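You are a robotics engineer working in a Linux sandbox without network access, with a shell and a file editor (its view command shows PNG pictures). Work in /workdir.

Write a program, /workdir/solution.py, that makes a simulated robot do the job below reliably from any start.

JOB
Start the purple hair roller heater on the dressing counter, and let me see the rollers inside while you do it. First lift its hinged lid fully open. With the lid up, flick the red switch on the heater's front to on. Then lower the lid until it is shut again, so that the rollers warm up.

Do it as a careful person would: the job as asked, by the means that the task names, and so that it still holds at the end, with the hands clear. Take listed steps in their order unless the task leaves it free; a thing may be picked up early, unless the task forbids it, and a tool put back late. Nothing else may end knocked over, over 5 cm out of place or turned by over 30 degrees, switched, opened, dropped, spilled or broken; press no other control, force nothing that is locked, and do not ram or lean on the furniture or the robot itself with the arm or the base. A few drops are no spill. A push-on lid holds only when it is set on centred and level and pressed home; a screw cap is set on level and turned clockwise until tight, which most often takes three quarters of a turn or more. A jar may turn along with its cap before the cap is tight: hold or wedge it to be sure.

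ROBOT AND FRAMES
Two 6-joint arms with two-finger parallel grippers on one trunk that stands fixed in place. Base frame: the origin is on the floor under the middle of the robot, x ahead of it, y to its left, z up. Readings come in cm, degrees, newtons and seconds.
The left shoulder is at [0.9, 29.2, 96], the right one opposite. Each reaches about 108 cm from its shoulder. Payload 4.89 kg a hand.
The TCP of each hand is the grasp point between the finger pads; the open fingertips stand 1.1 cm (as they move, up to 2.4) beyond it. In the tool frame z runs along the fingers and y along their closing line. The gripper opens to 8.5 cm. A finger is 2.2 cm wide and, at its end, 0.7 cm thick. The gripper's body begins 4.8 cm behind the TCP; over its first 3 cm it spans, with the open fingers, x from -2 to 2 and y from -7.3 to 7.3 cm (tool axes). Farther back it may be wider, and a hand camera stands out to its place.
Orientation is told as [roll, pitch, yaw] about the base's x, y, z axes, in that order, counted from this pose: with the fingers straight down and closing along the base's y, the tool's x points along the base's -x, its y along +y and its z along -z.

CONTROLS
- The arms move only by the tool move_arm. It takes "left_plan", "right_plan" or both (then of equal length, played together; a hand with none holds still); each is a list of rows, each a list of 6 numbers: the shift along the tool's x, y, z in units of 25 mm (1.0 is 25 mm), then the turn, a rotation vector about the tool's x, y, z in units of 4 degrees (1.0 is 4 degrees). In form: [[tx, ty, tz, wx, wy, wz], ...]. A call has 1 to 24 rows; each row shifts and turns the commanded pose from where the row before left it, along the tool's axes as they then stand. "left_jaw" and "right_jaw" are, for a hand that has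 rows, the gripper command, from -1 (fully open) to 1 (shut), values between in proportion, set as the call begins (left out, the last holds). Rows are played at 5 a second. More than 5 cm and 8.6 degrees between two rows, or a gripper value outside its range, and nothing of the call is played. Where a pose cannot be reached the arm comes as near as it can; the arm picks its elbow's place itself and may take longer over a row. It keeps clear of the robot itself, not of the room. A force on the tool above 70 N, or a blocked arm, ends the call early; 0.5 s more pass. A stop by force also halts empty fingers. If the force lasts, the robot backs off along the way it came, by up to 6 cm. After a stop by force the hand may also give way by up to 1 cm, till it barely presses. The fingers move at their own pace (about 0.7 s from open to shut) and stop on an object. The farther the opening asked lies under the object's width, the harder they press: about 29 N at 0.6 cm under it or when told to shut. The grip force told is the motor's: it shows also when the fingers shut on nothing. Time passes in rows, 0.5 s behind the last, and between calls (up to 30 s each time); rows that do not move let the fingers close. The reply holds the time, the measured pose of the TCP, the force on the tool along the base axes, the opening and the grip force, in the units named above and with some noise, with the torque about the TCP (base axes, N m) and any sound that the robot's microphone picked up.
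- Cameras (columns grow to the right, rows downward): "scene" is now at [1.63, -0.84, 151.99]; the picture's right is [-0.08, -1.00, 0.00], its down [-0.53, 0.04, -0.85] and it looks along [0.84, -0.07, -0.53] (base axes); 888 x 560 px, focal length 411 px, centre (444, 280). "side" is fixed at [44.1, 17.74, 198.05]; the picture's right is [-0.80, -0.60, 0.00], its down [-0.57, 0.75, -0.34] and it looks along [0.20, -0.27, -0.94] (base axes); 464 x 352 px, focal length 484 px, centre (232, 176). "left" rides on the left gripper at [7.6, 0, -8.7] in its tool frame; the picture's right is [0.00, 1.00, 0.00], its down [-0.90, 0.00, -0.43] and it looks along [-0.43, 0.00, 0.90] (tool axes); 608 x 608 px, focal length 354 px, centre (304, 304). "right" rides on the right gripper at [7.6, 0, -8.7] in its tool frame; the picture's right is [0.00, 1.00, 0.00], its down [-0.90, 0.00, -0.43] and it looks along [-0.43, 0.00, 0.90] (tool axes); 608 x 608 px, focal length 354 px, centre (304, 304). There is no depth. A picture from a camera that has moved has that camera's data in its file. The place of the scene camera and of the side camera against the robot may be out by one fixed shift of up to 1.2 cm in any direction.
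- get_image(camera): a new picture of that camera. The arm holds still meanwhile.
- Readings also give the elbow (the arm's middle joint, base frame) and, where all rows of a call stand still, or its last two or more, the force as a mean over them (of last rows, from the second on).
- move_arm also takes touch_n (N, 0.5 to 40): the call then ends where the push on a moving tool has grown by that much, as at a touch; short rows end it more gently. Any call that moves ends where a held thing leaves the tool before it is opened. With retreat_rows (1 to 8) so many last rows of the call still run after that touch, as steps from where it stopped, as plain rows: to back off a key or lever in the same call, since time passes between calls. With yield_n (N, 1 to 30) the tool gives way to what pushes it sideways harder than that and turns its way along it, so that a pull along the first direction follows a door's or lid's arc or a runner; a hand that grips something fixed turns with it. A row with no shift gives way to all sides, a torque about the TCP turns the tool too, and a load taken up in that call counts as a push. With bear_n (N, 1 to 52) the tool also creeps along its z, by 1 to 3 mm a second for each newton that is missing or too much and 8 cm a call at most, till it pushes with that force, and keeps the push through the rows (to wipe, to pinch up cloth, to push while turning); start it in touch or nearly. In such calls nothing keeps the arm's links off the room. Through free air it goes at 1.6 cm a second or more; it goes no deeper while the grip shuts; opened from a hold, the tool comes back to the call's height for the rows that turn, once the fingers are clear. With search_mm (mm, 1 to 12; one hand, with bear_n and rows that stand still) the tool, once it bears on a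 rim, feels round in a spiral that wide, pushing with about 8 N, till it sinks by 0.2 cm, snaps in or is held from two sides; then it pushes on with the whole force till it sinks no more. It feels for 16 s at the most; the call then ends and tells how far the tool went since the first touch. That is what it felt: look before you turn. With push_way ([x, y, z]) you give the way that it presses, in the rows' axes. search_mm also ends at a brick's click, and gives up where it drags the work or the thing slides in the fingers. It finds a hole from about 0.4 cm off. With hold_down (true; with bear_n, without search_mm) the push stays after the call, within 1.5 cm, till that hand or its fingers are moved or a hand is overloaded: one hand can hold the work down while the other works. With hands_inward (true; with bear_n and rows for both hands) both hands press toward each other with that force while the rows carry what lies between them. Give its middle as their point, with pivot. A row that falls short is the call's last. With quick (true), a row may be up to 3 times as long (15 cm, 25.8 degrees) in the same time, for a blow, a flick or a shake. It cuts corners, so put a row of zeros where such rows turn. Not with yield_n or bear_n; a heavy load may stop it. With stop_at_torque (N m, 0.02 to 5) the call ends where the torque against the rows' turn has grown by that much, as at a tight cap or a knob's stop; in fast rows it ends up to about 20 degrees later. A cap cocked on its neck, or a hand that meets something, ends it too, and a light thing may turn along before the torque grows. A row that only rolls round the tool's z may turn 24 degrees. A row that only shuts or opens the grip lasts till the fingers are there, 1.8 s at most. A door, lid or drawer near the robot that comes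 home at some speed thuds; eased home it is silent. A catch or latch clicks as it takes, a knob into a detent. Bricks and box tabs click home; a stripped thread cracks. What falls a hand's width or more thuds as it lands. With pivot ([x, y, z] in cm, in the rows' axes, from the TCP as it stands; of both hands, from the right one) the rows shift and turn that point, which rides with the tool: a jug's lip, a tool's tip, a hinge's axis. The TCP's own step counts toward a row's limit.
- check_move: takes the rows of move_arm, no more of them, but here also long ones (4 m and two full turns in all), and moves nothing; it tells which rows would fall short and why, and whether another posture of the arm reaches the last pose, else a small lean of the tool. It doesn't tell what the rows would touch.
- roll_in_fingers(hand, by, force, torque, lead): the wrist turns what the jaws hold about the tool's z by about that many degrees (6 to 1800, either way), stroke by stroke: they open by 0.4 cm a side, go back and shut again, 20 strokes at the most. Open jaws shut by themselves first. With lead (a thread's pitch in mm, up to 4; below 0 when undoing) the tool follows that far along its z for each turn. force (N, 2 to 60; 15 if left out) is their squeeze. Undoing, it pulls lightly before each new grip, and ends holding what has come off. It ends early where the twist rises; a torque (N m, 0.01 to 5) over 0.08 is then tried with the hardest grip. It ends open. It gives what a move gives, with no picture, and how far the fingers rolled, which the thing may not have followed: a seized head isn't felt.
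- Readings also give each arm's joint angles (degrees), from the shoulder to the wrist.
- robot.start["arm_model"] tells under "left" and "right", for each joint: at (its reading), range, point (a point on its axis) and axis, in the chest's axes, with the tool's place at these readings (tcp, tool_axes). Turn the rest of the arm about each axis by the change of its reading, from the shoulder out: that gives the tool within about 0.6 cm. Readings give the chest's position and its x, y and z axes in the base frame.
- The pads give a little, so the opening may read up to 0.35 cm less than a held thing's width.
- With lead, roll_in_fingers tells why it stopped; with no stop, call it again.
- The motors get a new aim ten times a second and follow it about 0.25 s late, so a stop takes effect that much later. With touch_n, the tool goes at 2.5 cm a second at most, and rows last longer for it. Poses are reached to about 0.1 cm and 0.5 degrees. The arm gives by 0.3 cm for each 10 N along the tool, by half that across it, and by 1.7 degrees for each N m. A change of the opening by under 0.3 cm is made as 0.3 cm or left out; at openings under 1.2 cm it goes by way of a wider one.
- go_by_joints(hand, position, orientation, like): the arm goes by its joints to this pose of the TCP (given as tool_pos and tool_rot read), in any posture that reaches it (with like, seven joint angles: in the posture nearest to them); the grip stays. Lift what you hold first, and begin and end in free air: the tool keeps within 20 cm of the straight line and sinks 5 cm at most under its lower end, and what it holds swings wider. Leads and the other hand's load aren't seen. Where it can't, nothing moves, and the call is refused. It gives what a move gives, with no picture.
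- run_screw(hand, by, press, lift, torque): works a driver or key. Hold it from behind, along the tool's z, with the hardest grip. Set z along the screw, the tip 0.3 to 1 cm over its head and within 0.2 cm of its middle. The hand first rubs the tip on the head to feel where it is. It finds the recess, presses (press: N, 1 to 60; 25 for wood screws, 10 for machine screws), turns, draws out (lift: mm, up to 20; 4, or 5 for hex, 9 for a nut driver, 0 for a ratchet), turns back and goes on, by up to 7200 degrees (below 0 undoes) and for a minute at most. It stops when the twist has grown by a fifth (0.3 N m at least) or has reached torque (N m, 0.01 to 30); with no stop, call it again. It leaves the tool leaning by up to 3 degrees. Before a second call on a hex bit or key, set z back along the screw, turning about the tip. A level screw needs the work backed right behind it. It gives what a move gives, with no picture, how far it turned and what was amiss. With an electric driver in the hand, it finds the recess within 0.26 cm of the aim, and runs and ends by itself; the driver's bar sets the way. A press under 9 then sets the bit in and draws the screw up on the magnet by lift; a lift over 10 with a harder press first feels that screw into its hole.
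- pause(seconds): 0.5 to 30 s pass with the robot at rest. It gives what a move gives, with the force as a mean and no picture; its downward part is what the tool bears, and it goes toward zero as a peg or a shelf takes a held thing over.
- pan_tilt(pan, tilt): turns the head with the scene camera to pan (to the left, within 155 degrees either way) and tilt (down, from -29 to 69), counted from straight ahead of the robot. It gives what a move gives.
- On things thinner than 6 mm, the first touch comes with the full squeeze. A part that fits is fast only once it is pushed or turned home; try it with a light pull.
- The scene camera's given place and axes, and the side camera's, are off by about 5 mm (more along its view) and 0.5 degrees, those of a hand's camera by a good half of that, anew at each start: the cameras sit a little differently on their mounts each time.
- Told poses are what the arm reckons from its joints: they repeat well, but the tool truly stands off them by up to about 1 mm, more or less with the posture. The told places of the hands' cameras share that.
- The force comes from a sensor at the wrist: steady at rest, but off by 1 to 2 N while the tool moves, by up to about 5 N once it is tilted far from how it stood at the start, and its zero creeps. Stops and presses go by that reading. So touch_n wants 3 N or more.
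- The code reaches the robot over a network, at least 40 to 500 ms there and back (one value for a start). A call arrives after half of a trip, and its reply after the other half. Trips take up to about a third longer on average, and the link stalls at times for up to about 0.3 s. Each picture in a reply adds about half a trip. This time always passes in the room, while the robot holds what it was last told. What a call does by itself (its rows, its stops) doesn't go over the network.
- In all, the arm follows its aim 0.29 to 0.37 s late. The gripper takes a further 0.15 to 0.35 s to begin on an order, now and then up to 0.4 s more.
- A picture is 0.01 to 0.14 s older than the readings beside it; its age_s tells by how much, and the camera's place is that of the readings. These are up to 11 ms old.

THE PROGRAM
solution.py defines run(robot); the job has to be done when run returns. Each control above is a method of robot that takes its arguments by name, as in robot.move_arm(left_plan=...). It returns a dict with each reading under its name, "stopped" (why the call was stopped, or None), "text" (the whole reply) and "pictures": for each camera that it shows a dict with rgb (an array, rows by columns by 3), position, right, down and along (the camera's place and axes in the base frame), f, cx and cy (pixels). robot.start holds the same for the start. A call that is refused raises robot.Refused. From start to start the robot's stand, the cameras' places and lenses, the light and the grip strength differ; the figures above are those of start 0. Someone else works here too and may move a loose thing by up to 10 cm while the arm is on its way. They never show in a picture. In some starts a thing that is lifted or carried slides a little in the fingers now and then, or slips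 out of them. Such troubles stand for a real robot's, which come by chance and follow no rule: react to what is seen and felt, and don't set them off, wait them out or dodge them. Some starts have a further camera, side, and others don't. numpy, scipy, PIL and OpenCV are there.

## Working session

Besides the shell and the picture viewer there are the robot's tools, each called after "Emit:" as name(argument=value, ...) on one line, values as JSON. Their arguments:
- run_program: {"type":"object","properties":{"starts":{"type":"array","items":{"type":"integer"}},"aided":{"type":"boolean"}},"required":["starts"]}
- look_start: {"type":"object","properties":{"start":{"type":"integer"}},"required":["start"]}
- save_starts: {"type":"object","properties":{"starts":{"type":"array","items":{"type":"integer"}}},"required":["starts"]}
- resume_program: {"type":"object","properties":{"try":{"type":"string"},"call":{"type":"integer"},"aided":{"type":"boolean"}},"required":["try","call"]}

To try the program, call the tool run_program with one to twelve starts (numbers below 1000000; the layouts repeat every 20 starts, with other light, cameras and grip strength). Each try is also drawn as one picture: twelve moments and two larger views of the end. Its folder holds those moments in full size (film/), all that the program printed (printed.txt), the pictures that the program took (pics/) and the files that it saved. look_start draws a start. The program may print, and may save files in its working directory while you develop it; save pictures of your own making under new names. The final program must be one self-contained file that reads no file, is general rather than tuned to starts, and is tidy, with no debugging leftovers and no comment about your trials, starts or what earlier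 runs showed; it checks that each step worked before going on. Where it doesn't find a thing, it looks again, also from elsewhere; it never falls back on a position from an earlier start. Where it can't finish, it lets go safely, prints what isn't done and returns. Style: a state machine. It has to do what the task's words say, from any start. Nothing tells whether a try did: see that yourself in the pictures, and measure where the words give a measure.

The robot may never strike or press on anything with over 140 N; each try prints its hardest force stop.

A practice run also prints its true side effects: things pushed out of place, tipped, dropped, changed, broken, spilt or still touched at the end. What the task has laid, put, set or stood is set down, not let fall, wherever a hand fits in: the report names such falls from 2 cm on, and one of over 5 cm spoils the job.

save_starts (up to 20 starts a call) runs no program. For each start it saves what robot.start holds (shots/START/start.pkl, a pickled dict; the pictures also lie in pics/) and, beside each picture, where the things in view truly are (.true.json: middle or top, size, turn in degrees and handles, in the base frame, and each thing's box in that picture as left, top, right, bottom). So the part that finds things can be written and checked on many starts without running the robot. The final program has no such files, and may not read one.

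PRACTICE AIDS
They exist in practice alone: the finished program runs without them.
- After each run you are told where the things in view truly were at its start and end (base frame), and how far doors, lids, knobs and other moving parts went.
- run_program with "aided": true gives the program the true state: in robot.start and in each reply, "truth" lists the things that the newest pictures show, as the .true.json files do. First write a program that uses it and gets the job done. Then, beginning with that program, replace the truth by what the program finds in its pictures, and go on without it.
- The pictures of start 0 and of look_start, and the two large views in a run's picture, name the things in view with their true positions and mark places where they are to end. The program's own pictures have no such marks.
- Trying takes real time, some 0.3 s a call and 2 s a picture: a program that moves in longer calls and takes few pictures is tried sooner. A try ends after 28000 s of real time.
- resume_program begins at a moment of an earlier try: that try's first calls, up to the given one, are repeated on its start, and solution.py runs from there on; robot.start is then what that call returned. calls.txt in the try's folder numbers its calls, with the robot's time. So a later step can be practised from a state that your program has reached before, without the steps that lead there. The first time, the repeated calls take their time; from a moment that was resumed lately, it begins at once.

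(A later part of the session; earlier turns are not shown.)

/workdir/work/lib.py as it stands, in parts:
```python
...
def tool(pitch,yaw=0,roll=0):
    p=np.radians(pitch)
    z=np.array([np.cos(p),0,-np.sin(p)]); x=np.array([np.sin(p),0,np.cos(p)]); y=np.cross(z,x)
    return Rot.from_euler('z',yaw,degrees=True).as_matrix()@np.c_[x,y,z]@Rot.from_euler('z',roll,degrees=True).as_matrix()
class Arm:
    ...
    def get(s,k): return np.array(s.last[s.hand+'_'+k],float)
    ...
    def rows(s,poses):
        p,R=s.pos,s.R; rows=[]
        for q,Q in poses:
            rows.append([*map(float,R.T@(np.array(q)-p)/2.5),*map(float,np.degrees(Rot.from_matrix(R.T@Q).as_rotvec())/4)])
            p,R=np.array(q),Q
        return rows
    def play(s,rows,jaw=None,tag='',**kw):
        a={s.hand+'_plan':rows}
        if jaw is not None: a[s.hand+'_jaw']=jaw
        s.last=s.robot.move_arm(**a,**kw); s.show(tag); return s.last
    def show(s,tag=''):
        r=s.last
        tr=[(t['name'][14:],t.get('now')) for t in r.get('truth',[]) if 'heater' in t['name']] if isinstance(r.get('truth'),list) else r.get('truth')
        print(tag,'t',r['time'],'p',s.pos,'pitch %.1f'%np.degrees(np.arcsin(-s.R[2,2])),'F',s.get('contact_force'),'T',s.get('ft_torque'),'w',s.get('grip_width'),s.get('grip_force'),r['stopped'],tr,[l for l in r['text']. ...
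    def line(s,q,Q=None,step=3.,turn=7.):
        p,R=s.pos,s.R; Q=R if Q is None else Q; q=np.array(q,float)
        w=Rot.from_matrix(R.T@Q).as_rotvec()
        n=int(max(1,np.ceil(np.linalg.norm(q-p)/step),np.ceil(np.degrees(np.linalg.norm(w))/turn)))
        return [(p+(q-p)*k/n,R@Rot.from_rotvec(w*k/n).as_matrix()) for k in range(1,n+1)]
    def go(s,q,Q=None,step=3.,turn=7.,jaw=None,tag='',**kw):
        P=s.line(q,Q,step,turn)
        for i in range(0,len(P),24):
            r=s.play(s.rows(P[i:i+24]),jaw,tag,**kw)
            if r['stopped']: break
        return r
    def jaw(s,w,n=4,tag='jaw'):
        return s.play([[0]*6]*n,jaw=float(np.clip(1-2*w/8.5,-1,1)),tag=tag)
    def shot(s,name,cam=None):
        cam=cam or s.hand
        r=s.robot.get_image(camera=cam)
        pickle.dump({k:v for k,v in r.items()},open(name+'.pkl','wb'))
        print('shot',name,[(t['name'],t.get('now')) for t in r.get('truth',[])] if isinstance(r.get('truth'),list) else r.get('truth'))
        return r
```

```bash
cd /workdir; ls -R runs/002_start0 | head -80; cut -c1-260 runs/002_start0/printed.txt | head -90; cat runs/002_start0/calls.txt
```

```text
runs/002_start0:
calls.txt
film
film.png
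l1.pkl
l2.pkl
l2s.pkl
l2side.pkl
l3.pkl
l3r.pkl
l4.pkl
l5.pkl
l6.pkl
pics
printed.txt
solution.py

runs/002_start0/film:
00_0s.png
01_0s.png
02_5s.png
03_5s.png
04_8s.png
05_8s.png
06_15s.png
07_15s.png
08_20s.png
09_20s.png
10_20s.png
11_20s.png

runs/002_start0/pics:
000_left.json
000_left.png
000_right.json
000_right.png
000_scene.json
000_scene.png
000_side.json
000_side.png
003_left.json
003_left.png
006_left.json
006_left.png
007_scene.json
007_scene.png
008_side.json
008_side.png
010_left.json
010_left.png
011_right.json
011_right.png
013_left.json
013_left.png
017_left.json
017_left.png
019_left.json
019_left.png
[{'name': 'roller heater lid', 'centre': [76.4, 5.0, 102.7], 'handles': [[68.3, 5.0, 99.5]], 'moves': 'turns', 'axis': [0.0, 1.0, 0.0], 'pivot': [86.6, 5.0, 103.8], 'now': -0.0, 'shut_open': [0.0, 100.0]}, {'name': 'roller heater switch', 'centre': [69.1, -2.5
flip t 2.4 p [ 35.34  16.05 135.69] pitch 89.7 F [-0.2  0.6  0.4] T [-0.1  -0.01  0.01] w 8.51 0.0 None [('lid', -0.0), ('switch', -12.0)] [] []
time: 2.4
left_tool_pos: [35.34, 16.05, 135.69]
left_tool_rot: [-0.2, -0.2, -179.6]
left_contact_force: [-0.2, 0.6, 0.4]
left_ft_torque: [-0.1, -0.01, 0.01]
left_grip_width: 8.51
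left_grip_force: 0.0
left_joint angles: [21.5, -7.7, 0.0, 63.9, 56.0, 90.1, -158.0]
left_elbow: [0.5, 43.37, 138.11]
right_tool_pos: [35.86, -14.77, 133.12]
right_tool_rot: [0.0, 0.0, 0.0]
right_contact_force: [0.0, -0.1, -0.1]
right_ft_torque: [0.02, 0.0, 0.0]
right_grip_width: 8.51
right_grip_force: 0.1
right_joint angles: [23.0, -8.2, 0.0, 68.8, 60.6, 90.0, 23.0]
right_elbow: [0.18, -43.7, 138.07]
left joints allow a turn about the tool's z of: [10.0, -330.0]
chest position: [-0.02, 0.02, 96.0]
chest axes: [[1.0, 0.0, 0.0], [0.0, 1.0, 0.0], [0.0, 0.0, 1.0]]
head pan, tilt: [-4.7, 32.2] dict_keys(['stopped', 'text', 'time', 'left_tool_pos', 'left_tool_rot', 'left_contact_force', 'left_ft_torque', 'left_grip_width', 'left_grip_force', 'left_joint angles', 'left_elbow', 'right_tool_pos', 'right_tool_rot', 'right_con
look1 t 4.7 p [ 48.37   4.98 123.6 ] pitch 44.7 F [ 1.1 -0.1  2.2] T [-0.02  0.42 -0.07] w 8.51 0.0 None [('lid', -0.0), ('switch', -12.0), ('', None)] [] []
shot l1 [('roller heater lid', -0.0), ('roller heater switch', -12.0), ('green hot roller', None), ('yellow hot roller', None), ('wax tin bail', 90.0), ('roller heater', None), ('wax tin', None)]
time: 4.7
left_tool_pos: [48.37, 4.98, 123.6]
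left_tool_rot: [0.3, 45.3, -179.7]
left_contact_force: [1.1, -0.1, 2.2]
left_ft_torque: [-0.02, 0.42, -0.07]
left_grip_width: 8.51
left_grip_force: 0.0
left_joint angles: [38.3, -5.6, 0.0, 101.3, 134.1, 116.0, -150.7]
left_elbow: [2.31, 43.99, 138.29]
right_tool_pos: [35.84, -14.76, 133.12]
right_tool_rot: [0.0, 0.0, 0.0]
right_contact_force: [0.2, 0.2, 0.4]
right_ft_torque: [-0.02, 0.03, 0.0]
right_grip_width: 8.51
right_grip_force: 0.1
right_joint angles: [23.0, -8.2, 0.0, 68.8, 60.6, 90.0, 23.0]
right_elbow: [0.18, -43.7, 138.07]
left joints allow a turn about the tool's z of: [20.0, -320.0]
chest position: [-0.03, 0.03, 96.0]
chest axes: [[1.0, 0.0, 0.0001], [0.0, 1.0, -0.0001], [-0.0001, 0.0001, 1.0]]
head pan, tilt: [-4.7, 32.2]
look2 t 7.5 p [ 58.33   5.   108.48] pitch 40.1 F [ 1.1 -0.6  2.5] T [0.04 0.48 0.02] w 8.51 0.0 None [('lid', -0.0), ('switch', -12.0), ('', None), ('cord', None)] [] []
shot l2 [('roller heater lid', -0.0), ('roller heater switch', -12.0), ('green hot roller', None), ('yellow hot roller', None), ('roller heater', None), ('wax tin bail', 90.0), ('wax tin', None), ('wax warmer dial', 0.0), ('curlers drawer', 0.0), ('wax warmer'
shot l2s [('roller heater lid', -0.0), ('roller heater switch', -12.0), ('green hot roller', None), ('yellow hot roller', None), ('roller heater', None), ('wax tin bail', 90.0), ('wax tin', None), ('wax warmer dial', 0.0), ('curlers drawer', 0.0), ('wax warmer
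shot l2side [('roller heater lid', -0.0), ('roller heater switch', -12.0), ('green hot roller', None), ('yellow hot roller', None), ('roller heater', None), ('wax tin bail', 90.0), ('wax tin', None), ('wax warmer dial', 0.0), ('curlers drawer', 0.0), ('wax war
look3 t 10.4 p [ 63.29   5.01 102.99] pitch 35.1 F [ 1.3 -0.3  2.4] T [ 0.    0.48 -0.06] w 8.51 0.0 None [('lid', -0.0), ('switch', -12.0), ('', None), ('cord', None), ('plug', None)] [] []
shot l3 [('roller heater lid', -0.0), ('roller heater switch', -12.0), ('green hot roller', None), ('yellow hot roller', None), ('roller heater', None), ('wax tin', None), ('wax tin bail', 90.0), ('wax warmer dial', 0.0), ('curlers drawer', 0.0), ('roller heat
shot l3r [('roller heater lid', -0.0), ('roller heater switch', -12.0), ('green hot roller', None), ('yellow hot roller', None), ('roller heater', None), ('wax tin', None), ('wax tin bail', 90.0), ('wax warmer dial', 0.0), ('curlers drawer', 0.0), ('roller hea
look4 t 12.8 p [ 61.29  -2.61 102.51] pitch 35.1 F [ 1.  -0.5  1.6] T [ 0.02  0.39 -0.02] w 8.51 0.0 None [('lid', -0.0), ('switch', -12.0), ('', None), ('cord', None), ('plug', None)] [] []
shot l4 [('roller heater lid', -0.0), ('roller heater switch', -12.0), ('green hot roller', None), ('yellow hot roller', None), ('roller heater', None), ('wax tin bail', 90.0), ('wax tin', None), ('wax warmer dial', 0.0), ('wax warmer', None), ('curlers drawer
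up t 14.8 p [ 61.22  -2.46 109.53] pitch 44.7 F [ 0.9 -1.1  2.1] T [0.08 0.38 0.04] w 8.51 0.1 None [('lid', -0.0), ('switch', -12.0), ('', None), ('cord', None), ('plug', None)] [] []
look5 t 16.5 p [ 68.31   5.09 109.48] pitch 70.2 F [0.6 0.2 1.6] T [-0.07  0.22 -0.03] w 8.51 0.1 None [('lid', -0.0), ('switch', -12.0), ('', None), ('cord', None), ('plug', None)] [] []
shot l5 [('roller heater lid', -0.0), ('roller heater switch', -12.0), ('green hot roller', None), ('roller heater', None), ('yellow hot roller', None), ('roller heater cord', None), ('wax warmer cord', None), ('wax warmer dial', 0.0), ('wax tin bail', 90.0), 
look6 t 19.5 p [ 65.35  -7.09 107.45] pitch 44.5 F [-0.5  3.  -0.5] T [-0.29 -0.04 -0.33] w 8.51 0.1 None [('lid', -0.0), ('switch', -12.0), ('', None), ('cord', None), ('plug', None)] [] []
shot l6 [('roller heater lid', -0.0), ('roller heater switch', -12.0), ('green hot roller', None), ('roller heater', None), ('wax warmer dial', 0.0), ('wax tin bail', 90.0), ('yellow hot roller', None), ('wax tin', None), ('wax warmer', None), ('wax warmer cor
time: 19.5
left_tool_pos: [65.35, -7.09, 107.45]
left_tool_rot: [0.2, 45.5, -134.8]
left_contact_force: [-0.5, 3.0, -0.5]
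left_ft_torque: [-0.29, -0.04, -0.33]
left_grip_width: 8.51
left_grip_force: 0.1
left_joint angles: [42.4, 39.8, 0.0, 57.0, 99.5, 135.4, -93.5]
left_elbow: [25.62, 23.1, 128.58]
right_tool_pos: [35.87, -14.78, 133.11]
right_tool_rot: [0.0, 0.0, 0.0]
right_contact_force: [0.8, 0.1, 0.6]
right_ft_torque: [-0.02, 0.12, 0.01]
right_grip_width: 8.51
right_grip_force: 0.1
right_joint angles: [23.0, -8.1, 0.0, 68.8, 60.6, 90.0, 23.0]
right_elbow: [0.18, -43.7, 138.07]
left joints allow a turn about the tool's z of: [80.0, -270.0]
chest position: [-0.02, 0.01, 96.0]
chest axes: [[1.0, -0.0001, 0.0], [0.0001, 1.0, 0.0001], [0.0, -0.0001, 1.0]]
head pan, tilt: [-4.7, 32.2]
1 2.4 s move_arm
2 4.7 s move_arm
3 5.0 s get_image
4 7.5 s move_arm
5 7.8 s get_image
6 8.3 s get_image
7 8.7 s get_image
8 10.4 s move_arm
9 10.7 s get_image
10 11.1 s get_image
11 12.8 s move_arm
12 13.1 s get_image
13 14.8 s move_arm
14 16.5 s move_arm
15 16.8 s get_image
16 19.5 s move_arm
17 19.9 s get_image
```

View /workdir/runs/002_start0/film.png

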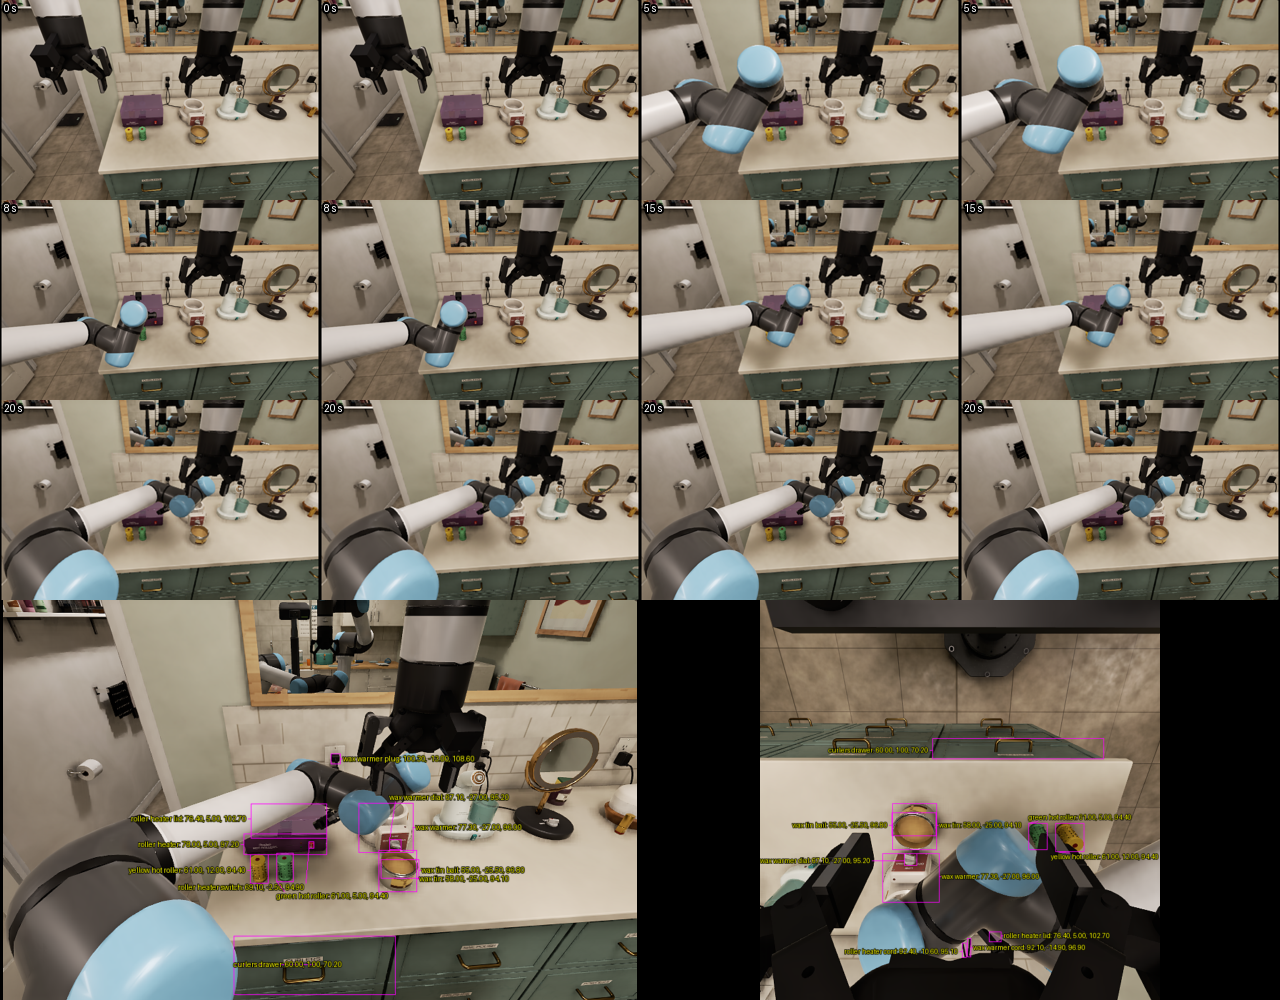

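```bash
cd /workdir; python3 -c "
import pickle,numpy as np,json
from PIL import Image
ims=[pickle.load(open(f'runs/002_start0/l{i}.pkl','rb'))['pictures']['left']['rgb'] for i in range(1,7)]
Image.fromarray(np.vstack([np.hstack(ims[:3]),np.hstack(ims[3:])])).save('work/z.png')
r=pickle.load(open('runs/002_start0/l5.pkl','rb'))
for t in r['truth']: print(t)
print(r.keys())
"
```

```text
{'name': 'roller heater lid', 'centre': [76.4, 5.0, 102.7], 'handles': [[68.3, 5.0, 99.5]], 'moves': 'turns', 'axis': [0.0, 1.0, 0.0], 'pivot': [86.6, 5.0, 103.8], 'now': -0.0, 'shut_open': [0.0, 100.0]}
{'name': 'roller heater switch', 'centre': [69.1, -2.5, 94.9], 'handles': [[68.6, -2.5, 95.5], [68.9, -2.5, 94.1]], 'moves': 'turns', 'axis': [0.0, 1.0, 0.0], 'pivot': [69.5, -2.5, 95.0], 'now': -12.0, 'shut_open': [-12.0, 12.0]}
{'name': 'green hot roller', 'centre': [61.0, 5.0, 94.4], 'size': [4.0, 3.8, 6.8], 'yaw': 0.0, 'tilt': 0, 'foot_top_z': [91.0, 97.8]}
{'name': 'roller heater', 'centre': [78.0, 5.0, 97.2], 'size': [24.0, 17.0, 12.5], 'yaw': -90.0, 'tilt': 0, 'foot_top_z': [91.0, 103.5]}
{'name': 'yellow hot roller', 'centre': [61.0, 12.0, 94.4], 'size': [4.0, 3.8, 6.8], 'yaw': -30.0, 'tilt': 0, 'foot_top_z': [91.0, 97.8]}
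{'name': 'roller heater cord', 'centre': [92.4, -10.6, 95.1], 'corners': [[97.3, -13.0, 103.0], [86.5, -3.0, 93.0], [86.5, -3.0, 93.0], [93.5, -14.2, 95.5]], 'top_z': 103.3}
{'name': 'wax warmer cord', 'centre': [92.1, -14.9, 96.9], 'corners': [[97.3, -13.0, 108.2], [93.9, -11.5, 96.0], [85.5, -23.0, 92.5], [86.1, -23.0, 92.2]], 'top_z': 108.5}
{'name': 'wax warmer dial', 'centre': [67.1, -27.0, 95.2], 'handles': [[66.5, -27.0, 95.2]], 'moves': 'turns', 'axis': [1.0, 0.0, 0.0], 'pivot': [68.0, -27.0, 95.2], 'now': 0.0, 'shut_open': [0.0, 140.0]}
{'name': 'wax tin bail', 'centre': [55.0, -25.5, 96.8], 'handles': [[53.2, -25.9, 96.8]], 'moves': 'turns', 'axis': [0.17, -0.98, 0.0], 'pivot': [58.0, -25.0, 96.8], 'now': 90.0, 'shut_open': [90.0, 0.0]}
{'name': 'wax tin', 'centre': [58.0, -25.0, 94.1], 'size': [9.2, 9.0, 6.2], 'yaw': -80.0, 'tilt': 0, 'foot_top_z': [91.0, 97.2]}
{'name': 'wax warmer', 'centre': [77.3, -27.0, 96.0], 'size': [17.2, 18.6, 10.0], 'yaw': -90.0, 'tilt': 0, 'foot_top_z': [91.0, 101.0]}
{'name': 'wax warmer plug', 'centre': [100.3, -13.0, 108.6], 'size': [3.0, 2.4, 2.8], 'yaw': -90.0, 'tilt': 90, 'foot_top_z': [107.4, 109.8]}
{'name': 'roller heater plug', 'centre': [100.3, -13.0, 103.4], 'size': [3.0, 2.4, 2.8], 'yaw': -90.0, 'tilt': 90, 'foot_top_z': [102.2, 104.6]}
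{'name': 'curlers drawer', 'centre': [60.0, 1.0, 70.2], 'handles': [[41.7, 1.0, 73.9]], 'moves': 'slides', 'axis': [-1.0, 0.0, 0.0], 'now': 0.0, 'shut_open': [0.0, 35.0]}
dict_keys(['stopped', 'text', 'taken', 'truth', 'pictures'])
```

View /workdir/work/z.png

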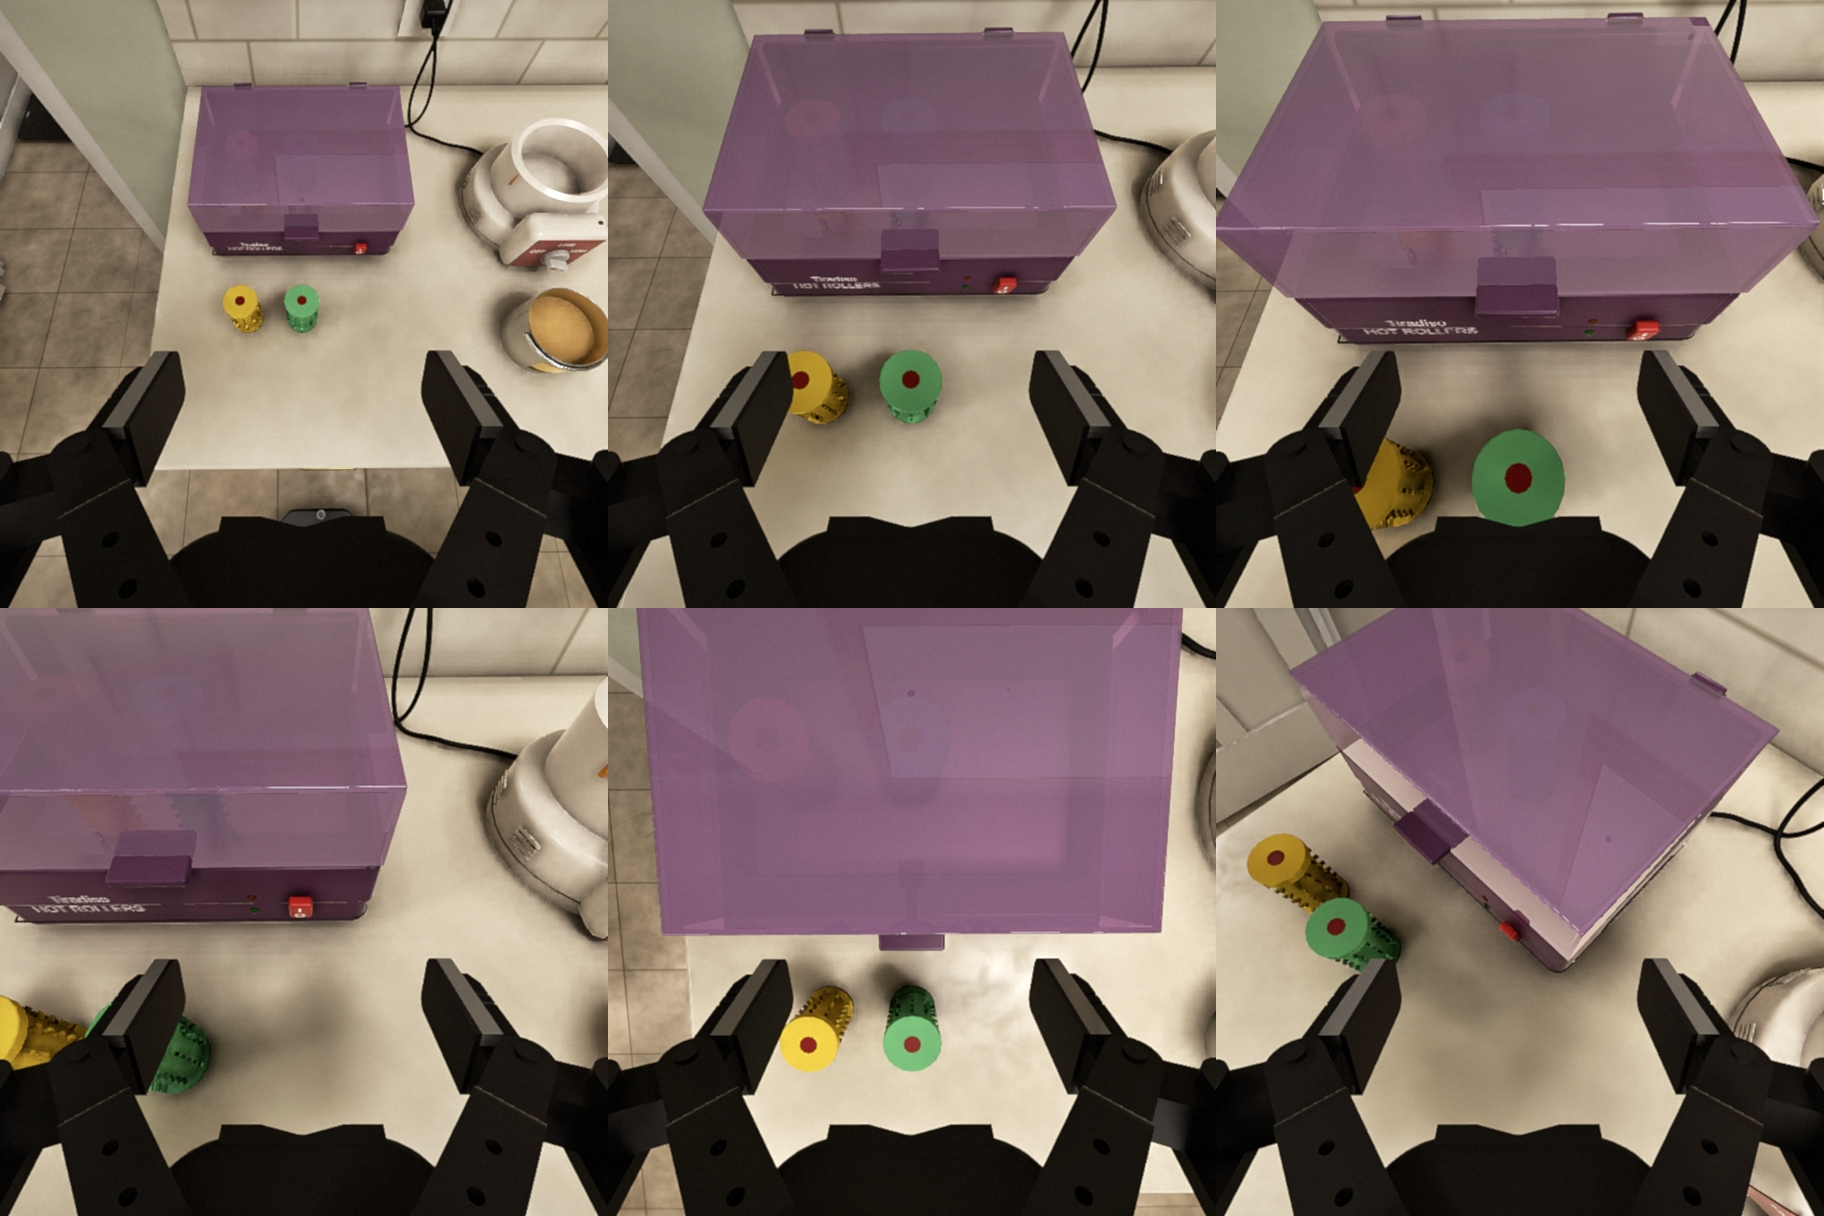

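```bash
cd /workdir; cat > work/crop.py <<'E'
import pickle,numpy as np,cv2
from PIL import Image
def load(f,cam=None):
    p=pickle.load(open(f,'rb'))['pictures']
    return p[cam] if cam else list(p.values())[0]
def proj(c,P):
    d=np.asarray(P,float)-c['position']; z=d@c['along']
    return np.stack([c['cx']+c['f']*(d@c['right'])/z,c['cy']+c['f']*(d@c['down'])/z],-1)
def crop(c,P,half=60,k=5,gain=1.6,segs=()):
    u,v=np.round(proj(c,P)).astype(int)
    x0,y0=u-half,v-half
    M=np.float32([[k,0,-k*x0+(k-1)/2],[0,k,-k*y0+(k-1)/2]])
    im=cv2.warpAffine(np.clip(c['rgb']*gain,0,255).astype(np.uint8),M,(2*half*k,2*half*k),flags=cv2.INTER_CUBIC)
    for a,b in segs:
        q=(proj(c,np.array([a,b]))-[x0,y0])*k
        cv2.line(im,tuple(np.round(q[0]).astype(int)),tuple(np.round(q[1]).astype(int)),(0,255,0),1)
    for t in range((x0//20+1)*20,x0+2*half,20):
        cv2.line(im,((t-x0)*k,0),((t-x0)*k,8),(255,255,0)); cv2.putText(im,str(t),((t-x0)*k-12,22),0,.4,(255,255,0))
    for t in range((y0//20+1)*20,y0+2*half,20):
        cv2.line(im,(0,(t-y0)*k),(8,(t-y0)*k),(255,255,0)); cv2.putText(im,str(t),(10,(t-y0)*k+4),0,.4,(255,255,0))
    return im
def box(lo,hi):
    S=[]
    for ax in range(3):
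        o=[i for i in range(3) if i!=ax]
        for a in(lo,hi):
            for b in(lo,hi):
                p=np.zeros(3);p[o[0]]=a[o[0]];p[o[1]]=b[o[1]];q=p.copy();p[ax]=lo[ax];q[ax]=hi[ax];S.append((p,q))
    return S
def save(ims,n,f):
    while len(ims)%n: ims.append(np.zeros_like(ims[0]))
    Image.fromarray(np.vstack([np.hstack(ims[i:i+n]) for i in range(0,len(ims),n)])).save(f)
if __name__=='__main__':
    L={i:load(f'runs/002_start0/l{i}.pkl') for i in range(1,7)}
    save([crop(L[i],[68.5,5,99.5]) for i in(3,4,6,5)]+[crop(L[i],[69,-2.5,95],30,10) for i in(4,6)],3,'work/z.png')
E
python3 work/crop.py
```

```text
(no output)
```

View /workdir/work/z.png

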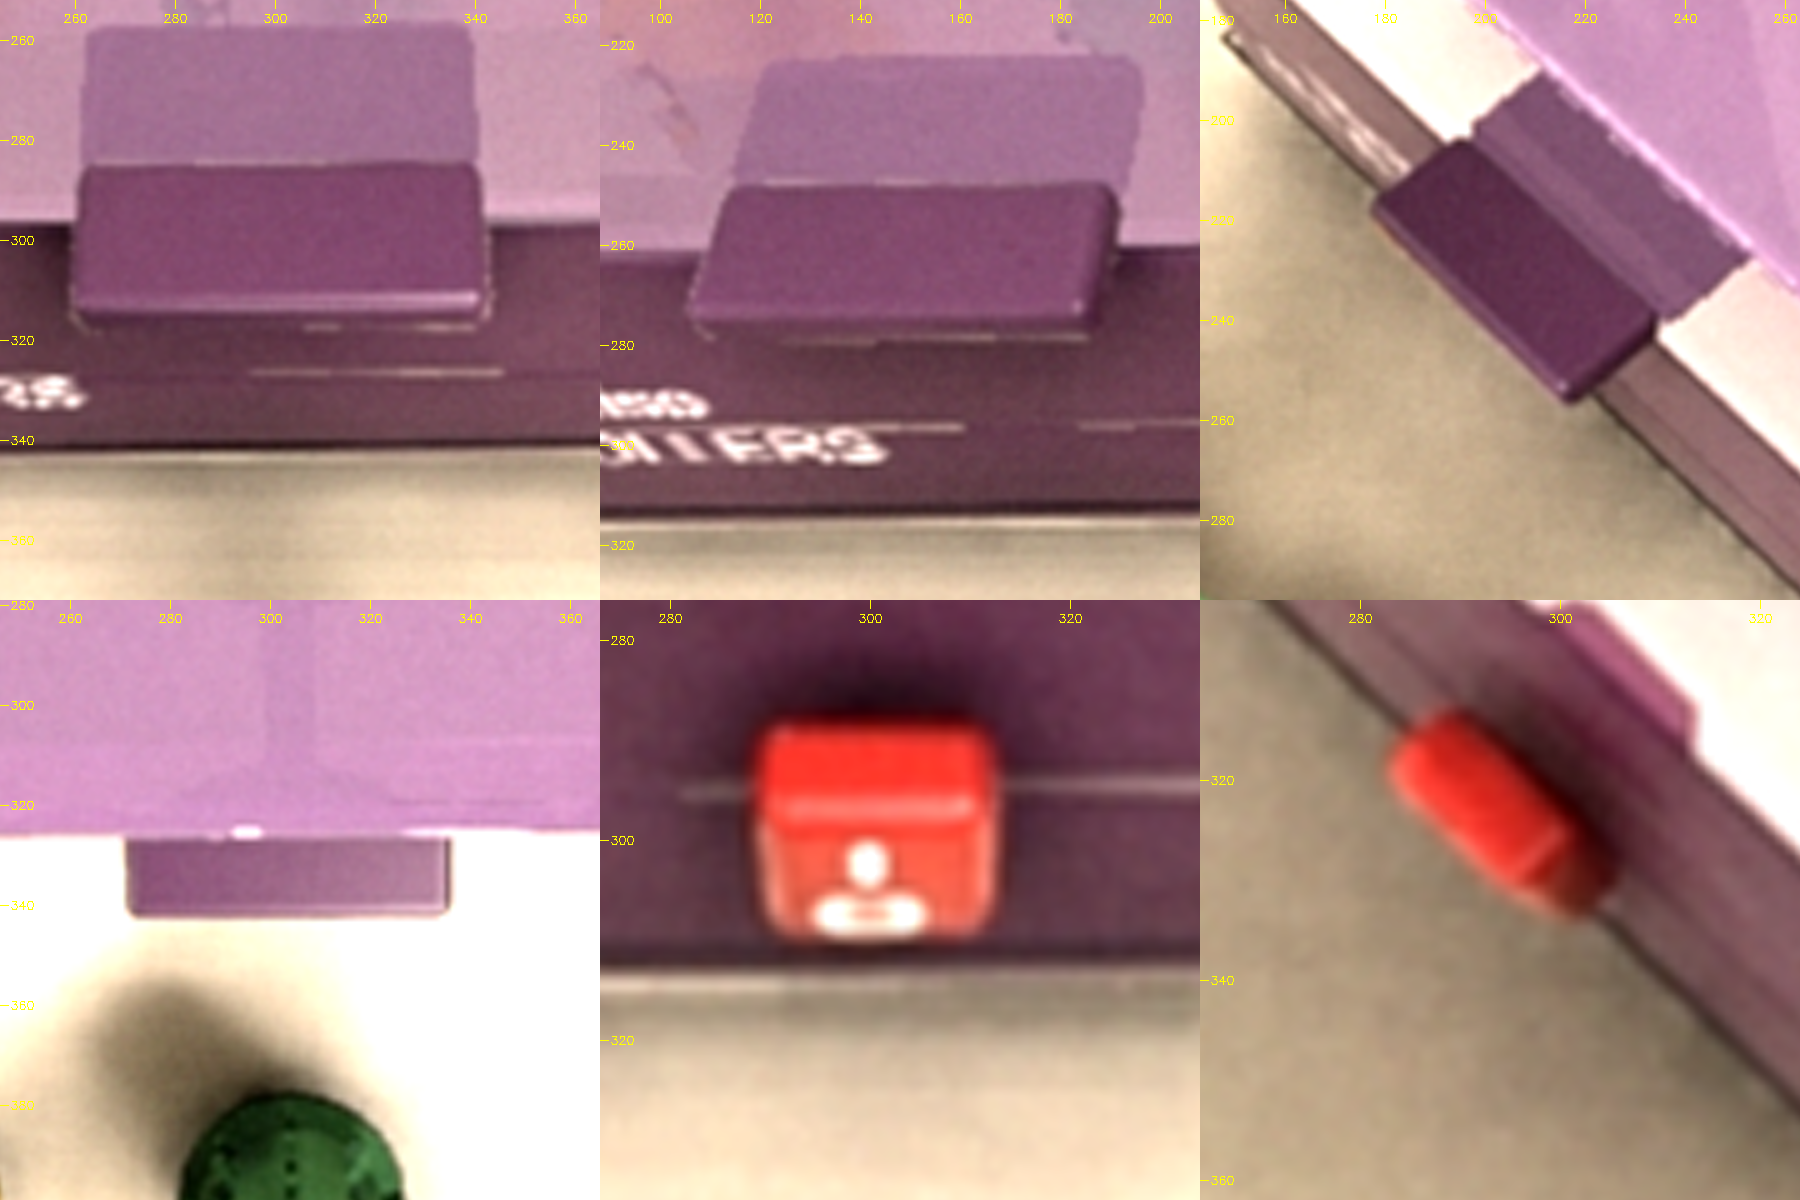

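```bash
cd /workdir; cat > work/tri.py <<'E'
from crop import *
np.set_printoptions(precision=2,suppress=True)
L={i:load(f'../runs/002_start0/l{i}.pkl') for i in range(1,7)}
def ray(c,u,v):
    d=c['along']+c['right']*(u-c['cx'])/c['f']+c['down']*(v-c['cy'])/c['f']; return c['position'],d/np.linalg.norm(d)
def tri(obs):
    A=np.zeros((3,3));b=np.zeros(3)
    for i,u,v in obs:
        o,d=ray(L[i],u,v);M=np.eye(3)-np.outer(d,d);A+=M;b+=M@o
    P=np.linalg.solve(A,b); return P,[proj(L[i],P)-[u,v] for i,u,v in obs]
print('FL',*tri([(1,188,205),(2,95,208),(5,54,326),(6,72,63)]))
print('FR',*tri([(1,414,204),(2,508,206),(5,553,324),(6,347,354),(4,406,178)]))
print('BR',*tri([(1,400,87),(2,455,32),(6,563,123),(3,490,17)]))
print('BL',*tri([(1,201,87),(2,143,33),(3,108,19)]))
print('tab FL',*tri([(3,259,313),(4,105,274),(5,271,343),(6,177,218)]))
print('tab FR',*tri([(3,343,312),(4,187,273),(5,336,343),(6,217,257)]))
print('tab BR',*tri([(3,341,284),(4,191,247),(6,235,240)]))
print('tab BL',*tri([(3,261,285),(4,114,248),(6,196,203)]))
segs=box([69.5,-7,98.5],[86.5,17,104])+box([67.7,3.2,99.2],[69.5,6.8,99.8])+box([69.5,-7,91],[86.5,17,98.5])
save([crop(L[i],L[i]['position']+L[i]['along']*20,300,1,1.3,segs) for i in L],3,'z.png')
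E
cd work; python3 tri.py
```

```text
FL [ 69.82  16.91 103.77] [array([ 0.43, -0.39]), array([-0.37,  1.51]), array([-2.01,  1.97]), array([ 2.3 , -0.19])]
FR [ 69.55  -6.51 103.98] [array([0.04, 2.43]), array([2.61, 5.61]), array([ 0.95, 12.24]), array([ 15.41, -22.55]), array([-0.51,  4.04])]
BR [ 86.41  -6.41 103.94] [array([-1.55,  0.16]), array([0.85, 0.61]), array([ 1.95, -1.2 ]), array([1.19, 0.41])]
BL [ 86.56  17.2  103.78] [array([ 0.43, -0.66]), array([1.66, 0.23]), array([-2.99,  0.93])]
tab FL [68.25  7.04 99.66] [array([1.39, 2.2 ]), array([-2.2 , -0.55]), array([-0.09,  0.16]), array([ 1.41, -0.73])]
tab FR [68.27  3.16 99.65] [array([1.28, 2.54]), array([-2.68, -0.12]), array([ 0.77, -0.11]), array([ 1.54, -1.15])]
tab BR [69.76  3.17 99.78] [array([1.65, 1.9 ]), array([-2.66, -0.45]), array([ 1.49, -0.46])]
tab BL [69.78  7.03 99.68] [array([1.44, 1.7 ]), array([-2.69, -0.48]), array([ 1.33, -0.34])]
```

```bash
cd /workdir; cat > work/e2.py <<'E'
def run(robot):
    a=Arm(robot,'left')
    T={t['name']:t for t in robot.start['truth']}
    h=np.array(T['roller heater lid']['handles'][0]); piv=np.array(T['roller heater lid']['pivot'])
    a.play([[0,0,0,0,0,22.5/4]]*8,tag='flip')
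    spot=h*[1,1,0]+[-17,-8,0]
    a.go(spot+[0,0,115],tool(90),tag='over')
    for w,p in((8.5,90),(4,90),(0,90),(0,50)):
        a.go(spot+[0,0,96],tool(p),jaw=1-2*w/8.5,tag='pre')
        a.jaw(w)
        a.go(spot+[0,0,91],tool(p),step=.21,touch_n=3,tag='touch w%s p%s'%(w,p))
        a.play([[0]*6]*3,tag='still')
        a.go(spot+[0,0,97],tool(p),tag='up')
    a.go(spot+[0,0,110],tool(50),tag='up')
    a.go(h+[-7,0,7],tool(35),jaw=1-2*6/8.5,tag='pre')
    a.shot('pre')
E
cat work/lib.py work/e2.py > solution.py
```

```text
(no output)
```

Emit:
run_program(starts=[0], aided=true)

```text
start 0: the program ran to its end; ended at 52 s after 25 calls; force stops 0; side effects: none; picture: runs/003_start0/film.png
truly, at the start (base frame, cm): roller heater lid middle [76.4, 5.0, 102.7], turned to -0.0 degrees (shut 0.0, open 100.0); roller heater switch middle [69.1, -2.5, 94.9], turned to -12.0 degrees (shut -12.0, open 12.0); wax tin bail middle [55.0, -25.5, 96.8], turned to 90.0 degrees (shut 90.0, open 0.0)
truly, at the end (base frame, cm): roller heater lid middle [76.4, 5.0, 102.7], turned to -0.0 degrees (shut 0.0, open 100.0); roller heater switch middle [69.1, -2.5, 94.9], turned to -12.0 degrees (shut -12.0, open 12.0); green hot roller middle [61.0, 5.0, 94.4], turned 0.0 degrees; yellow hot roller middle [61.0, 12.0, 94.4], turned -30.0 degrees; roller heater middle [78.0, 5.0, 97.2], turned -90.0 degrees; wax tin bail middle [55.0, -25.5, 96.8], turned to 90.0 degrees (shut 90.0, open 0.0); wax tin middle [58.0, -25.0, 94.1], turned -80.0 degrees; wax warmer dial middle [67.1, -27.0, 95.2], turned to 0.0 degrees (shut 0.0, open 140.0); curlers drawer middle [60.0, 1.0, 70.2], slid to 0.0 (shut 0.0, open 35.0); roller heater cord middle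 [92.4, -10.6, 95.1]; wax warmer middle [77.3, -27.0, 96.0], turned -90.0 degrees; wax warmer cord middle [92.1, -14.9, 96.9]; wax warmer plug middle [100.3, -13.0, 108.6], turned -90.0 degrees; roller heater plug middle [100.3, -13.0, 103.4], turned -90.0 degrees
truly, parts that move: roller heater lid turns from 0 (shut) to 100 (open) degrees: -0 at the start, -0 to -0 on the way, -0 at the end; roller heater switch turns from -12 (shut) to 12 (open) degrees: -12 at the start, -12 to -12 on the way, -12 at the end; wax tin bail turns from 90 (shut) to 0 (open) degrees: 90 at the start, 90 to 90 on the way, 90 at the end; wax warmer dial turns from 0 (shut) to 140 (open) degrees: 0 at the start, 0 to 0 on the way, 0 at the end; curlers drawer slides from 0 (shut) to 350 (open) mm: 0 at the start, 0 to 0 on the way, 0 at the end
 [('lid', -0.0), ('switch', -12.0), ('', None), ('cord', None)] [] []
touch w0 p90 t 34.8 p [51.32 -3.12 93.4 ] pitch 90.0 F [-0.5  0.   0.6] T [ 0.03 -0.06 -0.01] w 0.0 23.1 stopped in row 15 (left hand): the force on the tool changed by as much as was asked; the commanded pose now lies on the row's line, as far along as the tool got [('lid', -0.0), ('switch', -12.0), ('', None), ('cord', None)] [] []
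still t 36.3 p [51.32 -3.12 93.4 ] pitch 90.0 F [-0.3  0.1  0.2] T [-0.02 -0.06 -0.02] w 0.0 23.5 None [('lid', -0.0), ('switch', -12.0), ('', None), ('cord', None)] [] []
up t 37.6 p [51.29 -2.97 96.98] pitch 90.0 F [-0.2  0.8 -0.4] T [-0.11 -0.03 -0.02] w 0.0 22.7 None [('lid', -0.0), ('switch', -12.0), ('', None), ('cord', None)] [] []
pre t 39.7 p [51.26 -2.95 96.08] pitch 50.0 F [ 1.2 -0.8  2.5] T [0.06 0.45 0.02] w 0.0 23.0 None [('lid', -0.0), ('switch', -12.0), ('', None), ('cord', None)] [] []
jaw t 41.4 p [51.26 -2.96 96.04] pitch 50.0 F [ 0.8 -0.5  2.4] T [ 0.04  0.39 -0.02] w 0.0 22.9 None [('lid', -0.0), ('switch', -12.0), ('', None), ('cord', None)] [] []
touch w0 p50 t 45.0 p [51.31 -2.98 93.55] pitch 49.9 F [ 1.6 -0.6  3.2] T [ 0.    0.47 -0.01] w 0.0 23.2 stopped in row 14 (left hand): the force on the tool changed by as much as was asked; the commanded pose now lies on the row's line, as far along as the tool got [('lid', -0.0), ('switch', -12.0), ('', None), ('cord', None)] [] []
still t 46.5 p [51.31 -2.98 93.55] pitch 50.0 F [ 1.6 -0.4  2.6] T [ 0.    0.48 -0.02] w 0.0 22.9 None [('lid', -0.0), ('switch', -12.0), ('', None), ('cord', None)] [] []
up t 47.8 p [51.28 -2.96 97.03] pitch 50.0 F [ 0.6 -0.1  1.7] T [-0.01  0.3  -0.06] w 0.0 23.4 None [('lid', -0.0), ('switch', -12.0), ('', None), ('cord', None)] [] []
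up t 49.8 p [ 51.32  -3.02 109.93] pitch 50.0 F [ 1.3 -1.2  1.9] T [0.12 0.4  0.04] w 0.0 23.2 None [('lid', -0.0), ('switch', -12.0), ('', None), ('cord', None)] [] []
pre t 51.6 p [ 61.28   5.02 106.52] pitch 34.9 F [ 0.6 -1.3  2.5] T [0.08 0.44 0.05] w 6.05 0.0 None [('lid', -0.0), ('switch', -12.0), ('', None), ('cord', None), ('plug', None)] [] []
shot pre [('roller heater lid', -0.0), ('roller heater switch', -12.0), ('green hot roller', None), ('yellow hot roller', None), ('roller heater', None), ('wax tin bail', 90.0), ('wax tin', None), ('wax warmer dial', 0.0), ('curlers drawer', 0.0), ('roller heater cord', None), ('wax warmer', None), ('wax warmer cord', None), ('wax warmer plug', None), ('roller heater plug', None)]
```

```bash
cd /workdir; d=$(ls -d runs/*/ | tail -1); echo $d; cut -c1-200 $d/printed.txt; tail -3 $d/calls.txt
```

```text
runs/003_start0/
flip t 2.5 p [ 35.34  16.05 135.69] pitch 89.7 F [-0.2  0.6  0.4] T [-0.08 -0.03 -0.01] w 8.51 0.0 None [('lid', -0.0), ('switch', -12.0)] [] []
over t 5.5 p [ 51.48  -3.   115.15] pitch 89.9 F [-1.   0.2  0.3] T [-0.01 -0.13  0.01] w 8.51 0.0 None [('lid', -0.0), ('switch', -12.0), ('', None)] [] []
pre t 8.0 p [51.37 -3.07 95.99] pitch 89.8 F [-0.1 -0.1  0.5] T [ 0.02 -0.01 -0.01] w 8.51 0.1 None [('lid', -0.0), ('switch', -12.0), ('', None), ('cord', None)] [] []
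jaw t 9.7 p [51.37 -3.07 95.98] pitch 89.8 F [-0.4 -0.1  0.5] T [ 0.02 -0.04  0.  ] w 8.51 0.2 None [('lid', -0.0), ('switch', -12.0), ('', None), ('cord', None)] [] []
touch w8.5 p90 t 14.7 p [51.36 -3.08 92.09] pitch 89.9 F [0. 0. 1.] T [0.02 0.03 0.  ] w 8.51 0.5 stopped in row 21 (left hand): the force on the tool changed by as much as was asked; the commanded po
still t 16.2 p [51.36 -3.08 92.1 ] pitch 89.8 F [-0.1 -0.5  0.7] T [0.06 0.01 0.  ] w 8.51 0.0 None [('lid', -0.0), ('switch', -12.0), ('', None), ('cord', None)] [] []
up t 17.5 p [51.24 -3.06 97.01] pitch 89.7 F [-0.4 -0.1 -0.5] T [ 0.03 -0.04  0.02] w 8.51 0.0 None [('lid', -0.0), ('switch', -12.0), ('', None), ('cord', None)] [] []
pre t 19.2 p [51.32 -3.   96.03] pitch 90.0 F [-0.3  0.7  0.7] T [-0.11 -0.04 -0.01] w 4.0 0.0 None [('lid', -0.0), ('switch', -12.0), ('', None), ('cord', None)] [] []
jaw t 21.0 p [51.32 -3.   96.03] pitch 90.0 F [0.  0.5 0.5] T [-0.08  0.   -0.01] w 4.0 0.0 None [('lid', -0.0), ('switch', -12.0), ('', None), ('cord', None)] [] []
touch w4 p90 t 24.8 p [51.32 -3.03 93.27] pitch 90.0 F [-0.3  0.4  0.9] T [-0.04 -0.01  0.02] w 4.0 0.0 stopped in row 15 (left hand): the force on the tool changed by as much as was asked; the comman
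still t 26.3 p [51.32 -3.03 93.27] pitch 90.0 F [0.1 0.6 0.5] T [-0.08  0.01  0.01] w 4.0 0.1 None [('lid', -0.0), ('switch', -12.0), ('', None), ('cord', None)] [] []
up t 27.6 p [51.3  -2.87 97.01] pitch 89.9 F [-0.3  1.2 -0.2] T [-0.16 -0.03 -0.01] w 4.0 0.0 None [('lid', -0.0), ('switch', -12.0), ('', None), ('cord', None)] [] []
pre t 29.4 p [51.25 -3.08 95.94] pitch 90.0 F [-0.8  0.7  0.7] T [-0.1 -0.1  0. ] w 0.0 23.1 None [('lid', -0.0), ('switch', -12.0), ('', None), ('cord', None)] [] []
jaw t 31.1 p [51.25 -3.07 95.94] pitch 90.0 F [-0.8  0.9  0.7] T [-0.12 -0.09 -0.01] w 0.0 22.0 None [('lid', -0.0), ('switch', -12.0), ('', None), ('cord', None)] [] []
touch w0 p90 t 34.8 p [51.32 -3.12 93.4 ] pitch 90.0 F [-0.5  0.   0.6] T [ 0.03 -0.06 -0.01] w 0.0 23.1 stopped in row 15 (left hand): the force on the tool changed by as much as was asked; the comma
still t 36.3 p [51.32 -3.12 93.4 ] pitch 90.0 F [-0.3  0.1  0.2] T [-0.02 -0.06 -0.02] w 0.0 23.5 None [('lid', -0.0), ('switch', -12.0), ('', None), ('cord', None)] [] []
up t 37.6 p [51.29 -2.97 96.98] pitch 90.0 F [-0.2  0.8 -0.4] T [-0.11 -0.03 -0.02] w 0.0 22.7 None [('lid', -0.0), ('switch', -12.0), ('', None), ('cord', None)] [] []
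pre t 39.7 p [51.26 -2.95 96.08] pitch 50.0 F [ 1.2 -0.8  2.5] T [0.06 0.45 0.02] w 0.0 23.0 None [('lid', -0.0), ('switch', -12.0), ('', None), ('cord', None)] [] []
jaw t 41.4 p [51.26 -2.96 96.04] pitch 50.0 F [ 0.8 -0.5  2.4] T [ 0.04  0.39 -0.02] w 0.0 22.9 None [('lid', -0.0), ('switch', -12.0), ('', None), ('cord', None)] [] []
touch w0 p50 t 45.0 p [51.31 -2.98 93.55] pitch 49.9 F [ 1.6 -0.6  3.2] T [ 0.    0.47 -0.01] w 0.0 23.2 stopped in row 14 (left hand): the force on the tool changed by as much as was asked; the comma
still t 46.5 p [51.31 -2.98 93.55] pitch 50.0 F [ 1.6 -0.4  2.6] T [ 0.    0.48 -0.02] w 0.0 22.9 None [('lid', -0.0), ('switch', -12.0), ('', None), ('cord', None)] [] []
up t 47.8 p [51.28 -2.96 97.03] pitch 50.0 F [ 0.6 -0.1  1.7] T [-0.01  0.3  -0.06] w 0.0 23.4 None [('lid', -0.0), ('switch', -12.0), ('', None), ('cord', None)] [] []
up t 49.8 p [ 51.32  -3.02 109.93] pitch 50.0 F [ 1.3 -1.2  1.9] T [0.12 0.4  0.04] w 0.0 23.2 None [('lid', -0.0), ('switch', -12.0), ('', None), ('cord', None)] [] []
pre t 51.6 p [ 61.28   5.02 106.52] pitch 34.9 F [ 0.6 -1.3  2.5] T [0.08 0.44 0.05] w 6.05 0.0 None [('lid', -0.0), ('switch', -12.0), ('', None), ('cord', None), ('plug', None)] [] []
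shot pre [('roller heater lid', -0.0), ('roller heater switch', -12.0), ('green hot roller', None), ('yellow hot roller', None), ('roller heater', None), ('wax tin bail', 90.0), ('wax tin', None), ('w
23 49.8 s move_arm
24 51.6 s move_arm
25 51.9 s get_image
```

```bash
cd /workdir; cat >> work/lib.py <<'E'
def Ry(a): return Rot.from_euler('y',a,degrees=True).as_matrix()
def lidnow(r):
    return {t['name']:t.get('now') for t in r['truth']}.get('roller heater lid')
E
sed -i "s/r\['stopped'\],tr,/(r['stopped'] or '')[:60],tr[:2],/" work/lib.py
cat > work/e3.py <<'E'
def run(robot):
    a=Arm(robot,'left')
    T={t['name']:t for t in robot.start['truth']}
    h=np.array(T['roller heater lid']['handles'][0]); piv=np.array(T['roller heater lid']['pivot'])
    c=h+[0.2,0,0]
    off=np.array([0.1,0,1.85])
    def pose(ang,back=0):
        R=tool(35+ang*.13)
        return piv+Ry(ang)@(c-piv)-R@(off+[0,0,back]),R
    a.go(*pose(0,3),tag='pre')
    a.go(*pose(0),step=.3,touch_n=4,tag='in')
    a.shot('in')
    a.jaw(3.0,5)
    a.shot('grip')
    def arc(a0,a1):
        n=int(abs(a1-a0)/2)
        a.play(a.rows([pose(x) for x in np.linspace(a0,a1,n+1)[1:]]),tag='arc%d'%a1)
        rad=Ry(a1)@(c-piv); rad/=np.linalg.norm(rad); tan=np.cross([0,1,0],rad); F=a.get('contact_force')-[1,-.5,2.3]
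        print('     radial %.1f tang %.1f'%(F@rad,F@tan), 'err',a.pos-pose(a1)[0])
    for k in range(0,90,10):
        arc(k,k+10)
        if k in(20,50): a.shot('a%d'%k); a.shot('s%d'%k,'side')
    arc(90,96); arc(96,100); 
    a.shot('open'); a.shot('opens','side'); a.shot('openr','right')
    a.jaw(6,5)
    a.go(*pose(100,5),step=1,tag='back')
    a.shot('rel')
E
cat work/lib.py work/e3.py > solution.py
```

```text
(no output)
```

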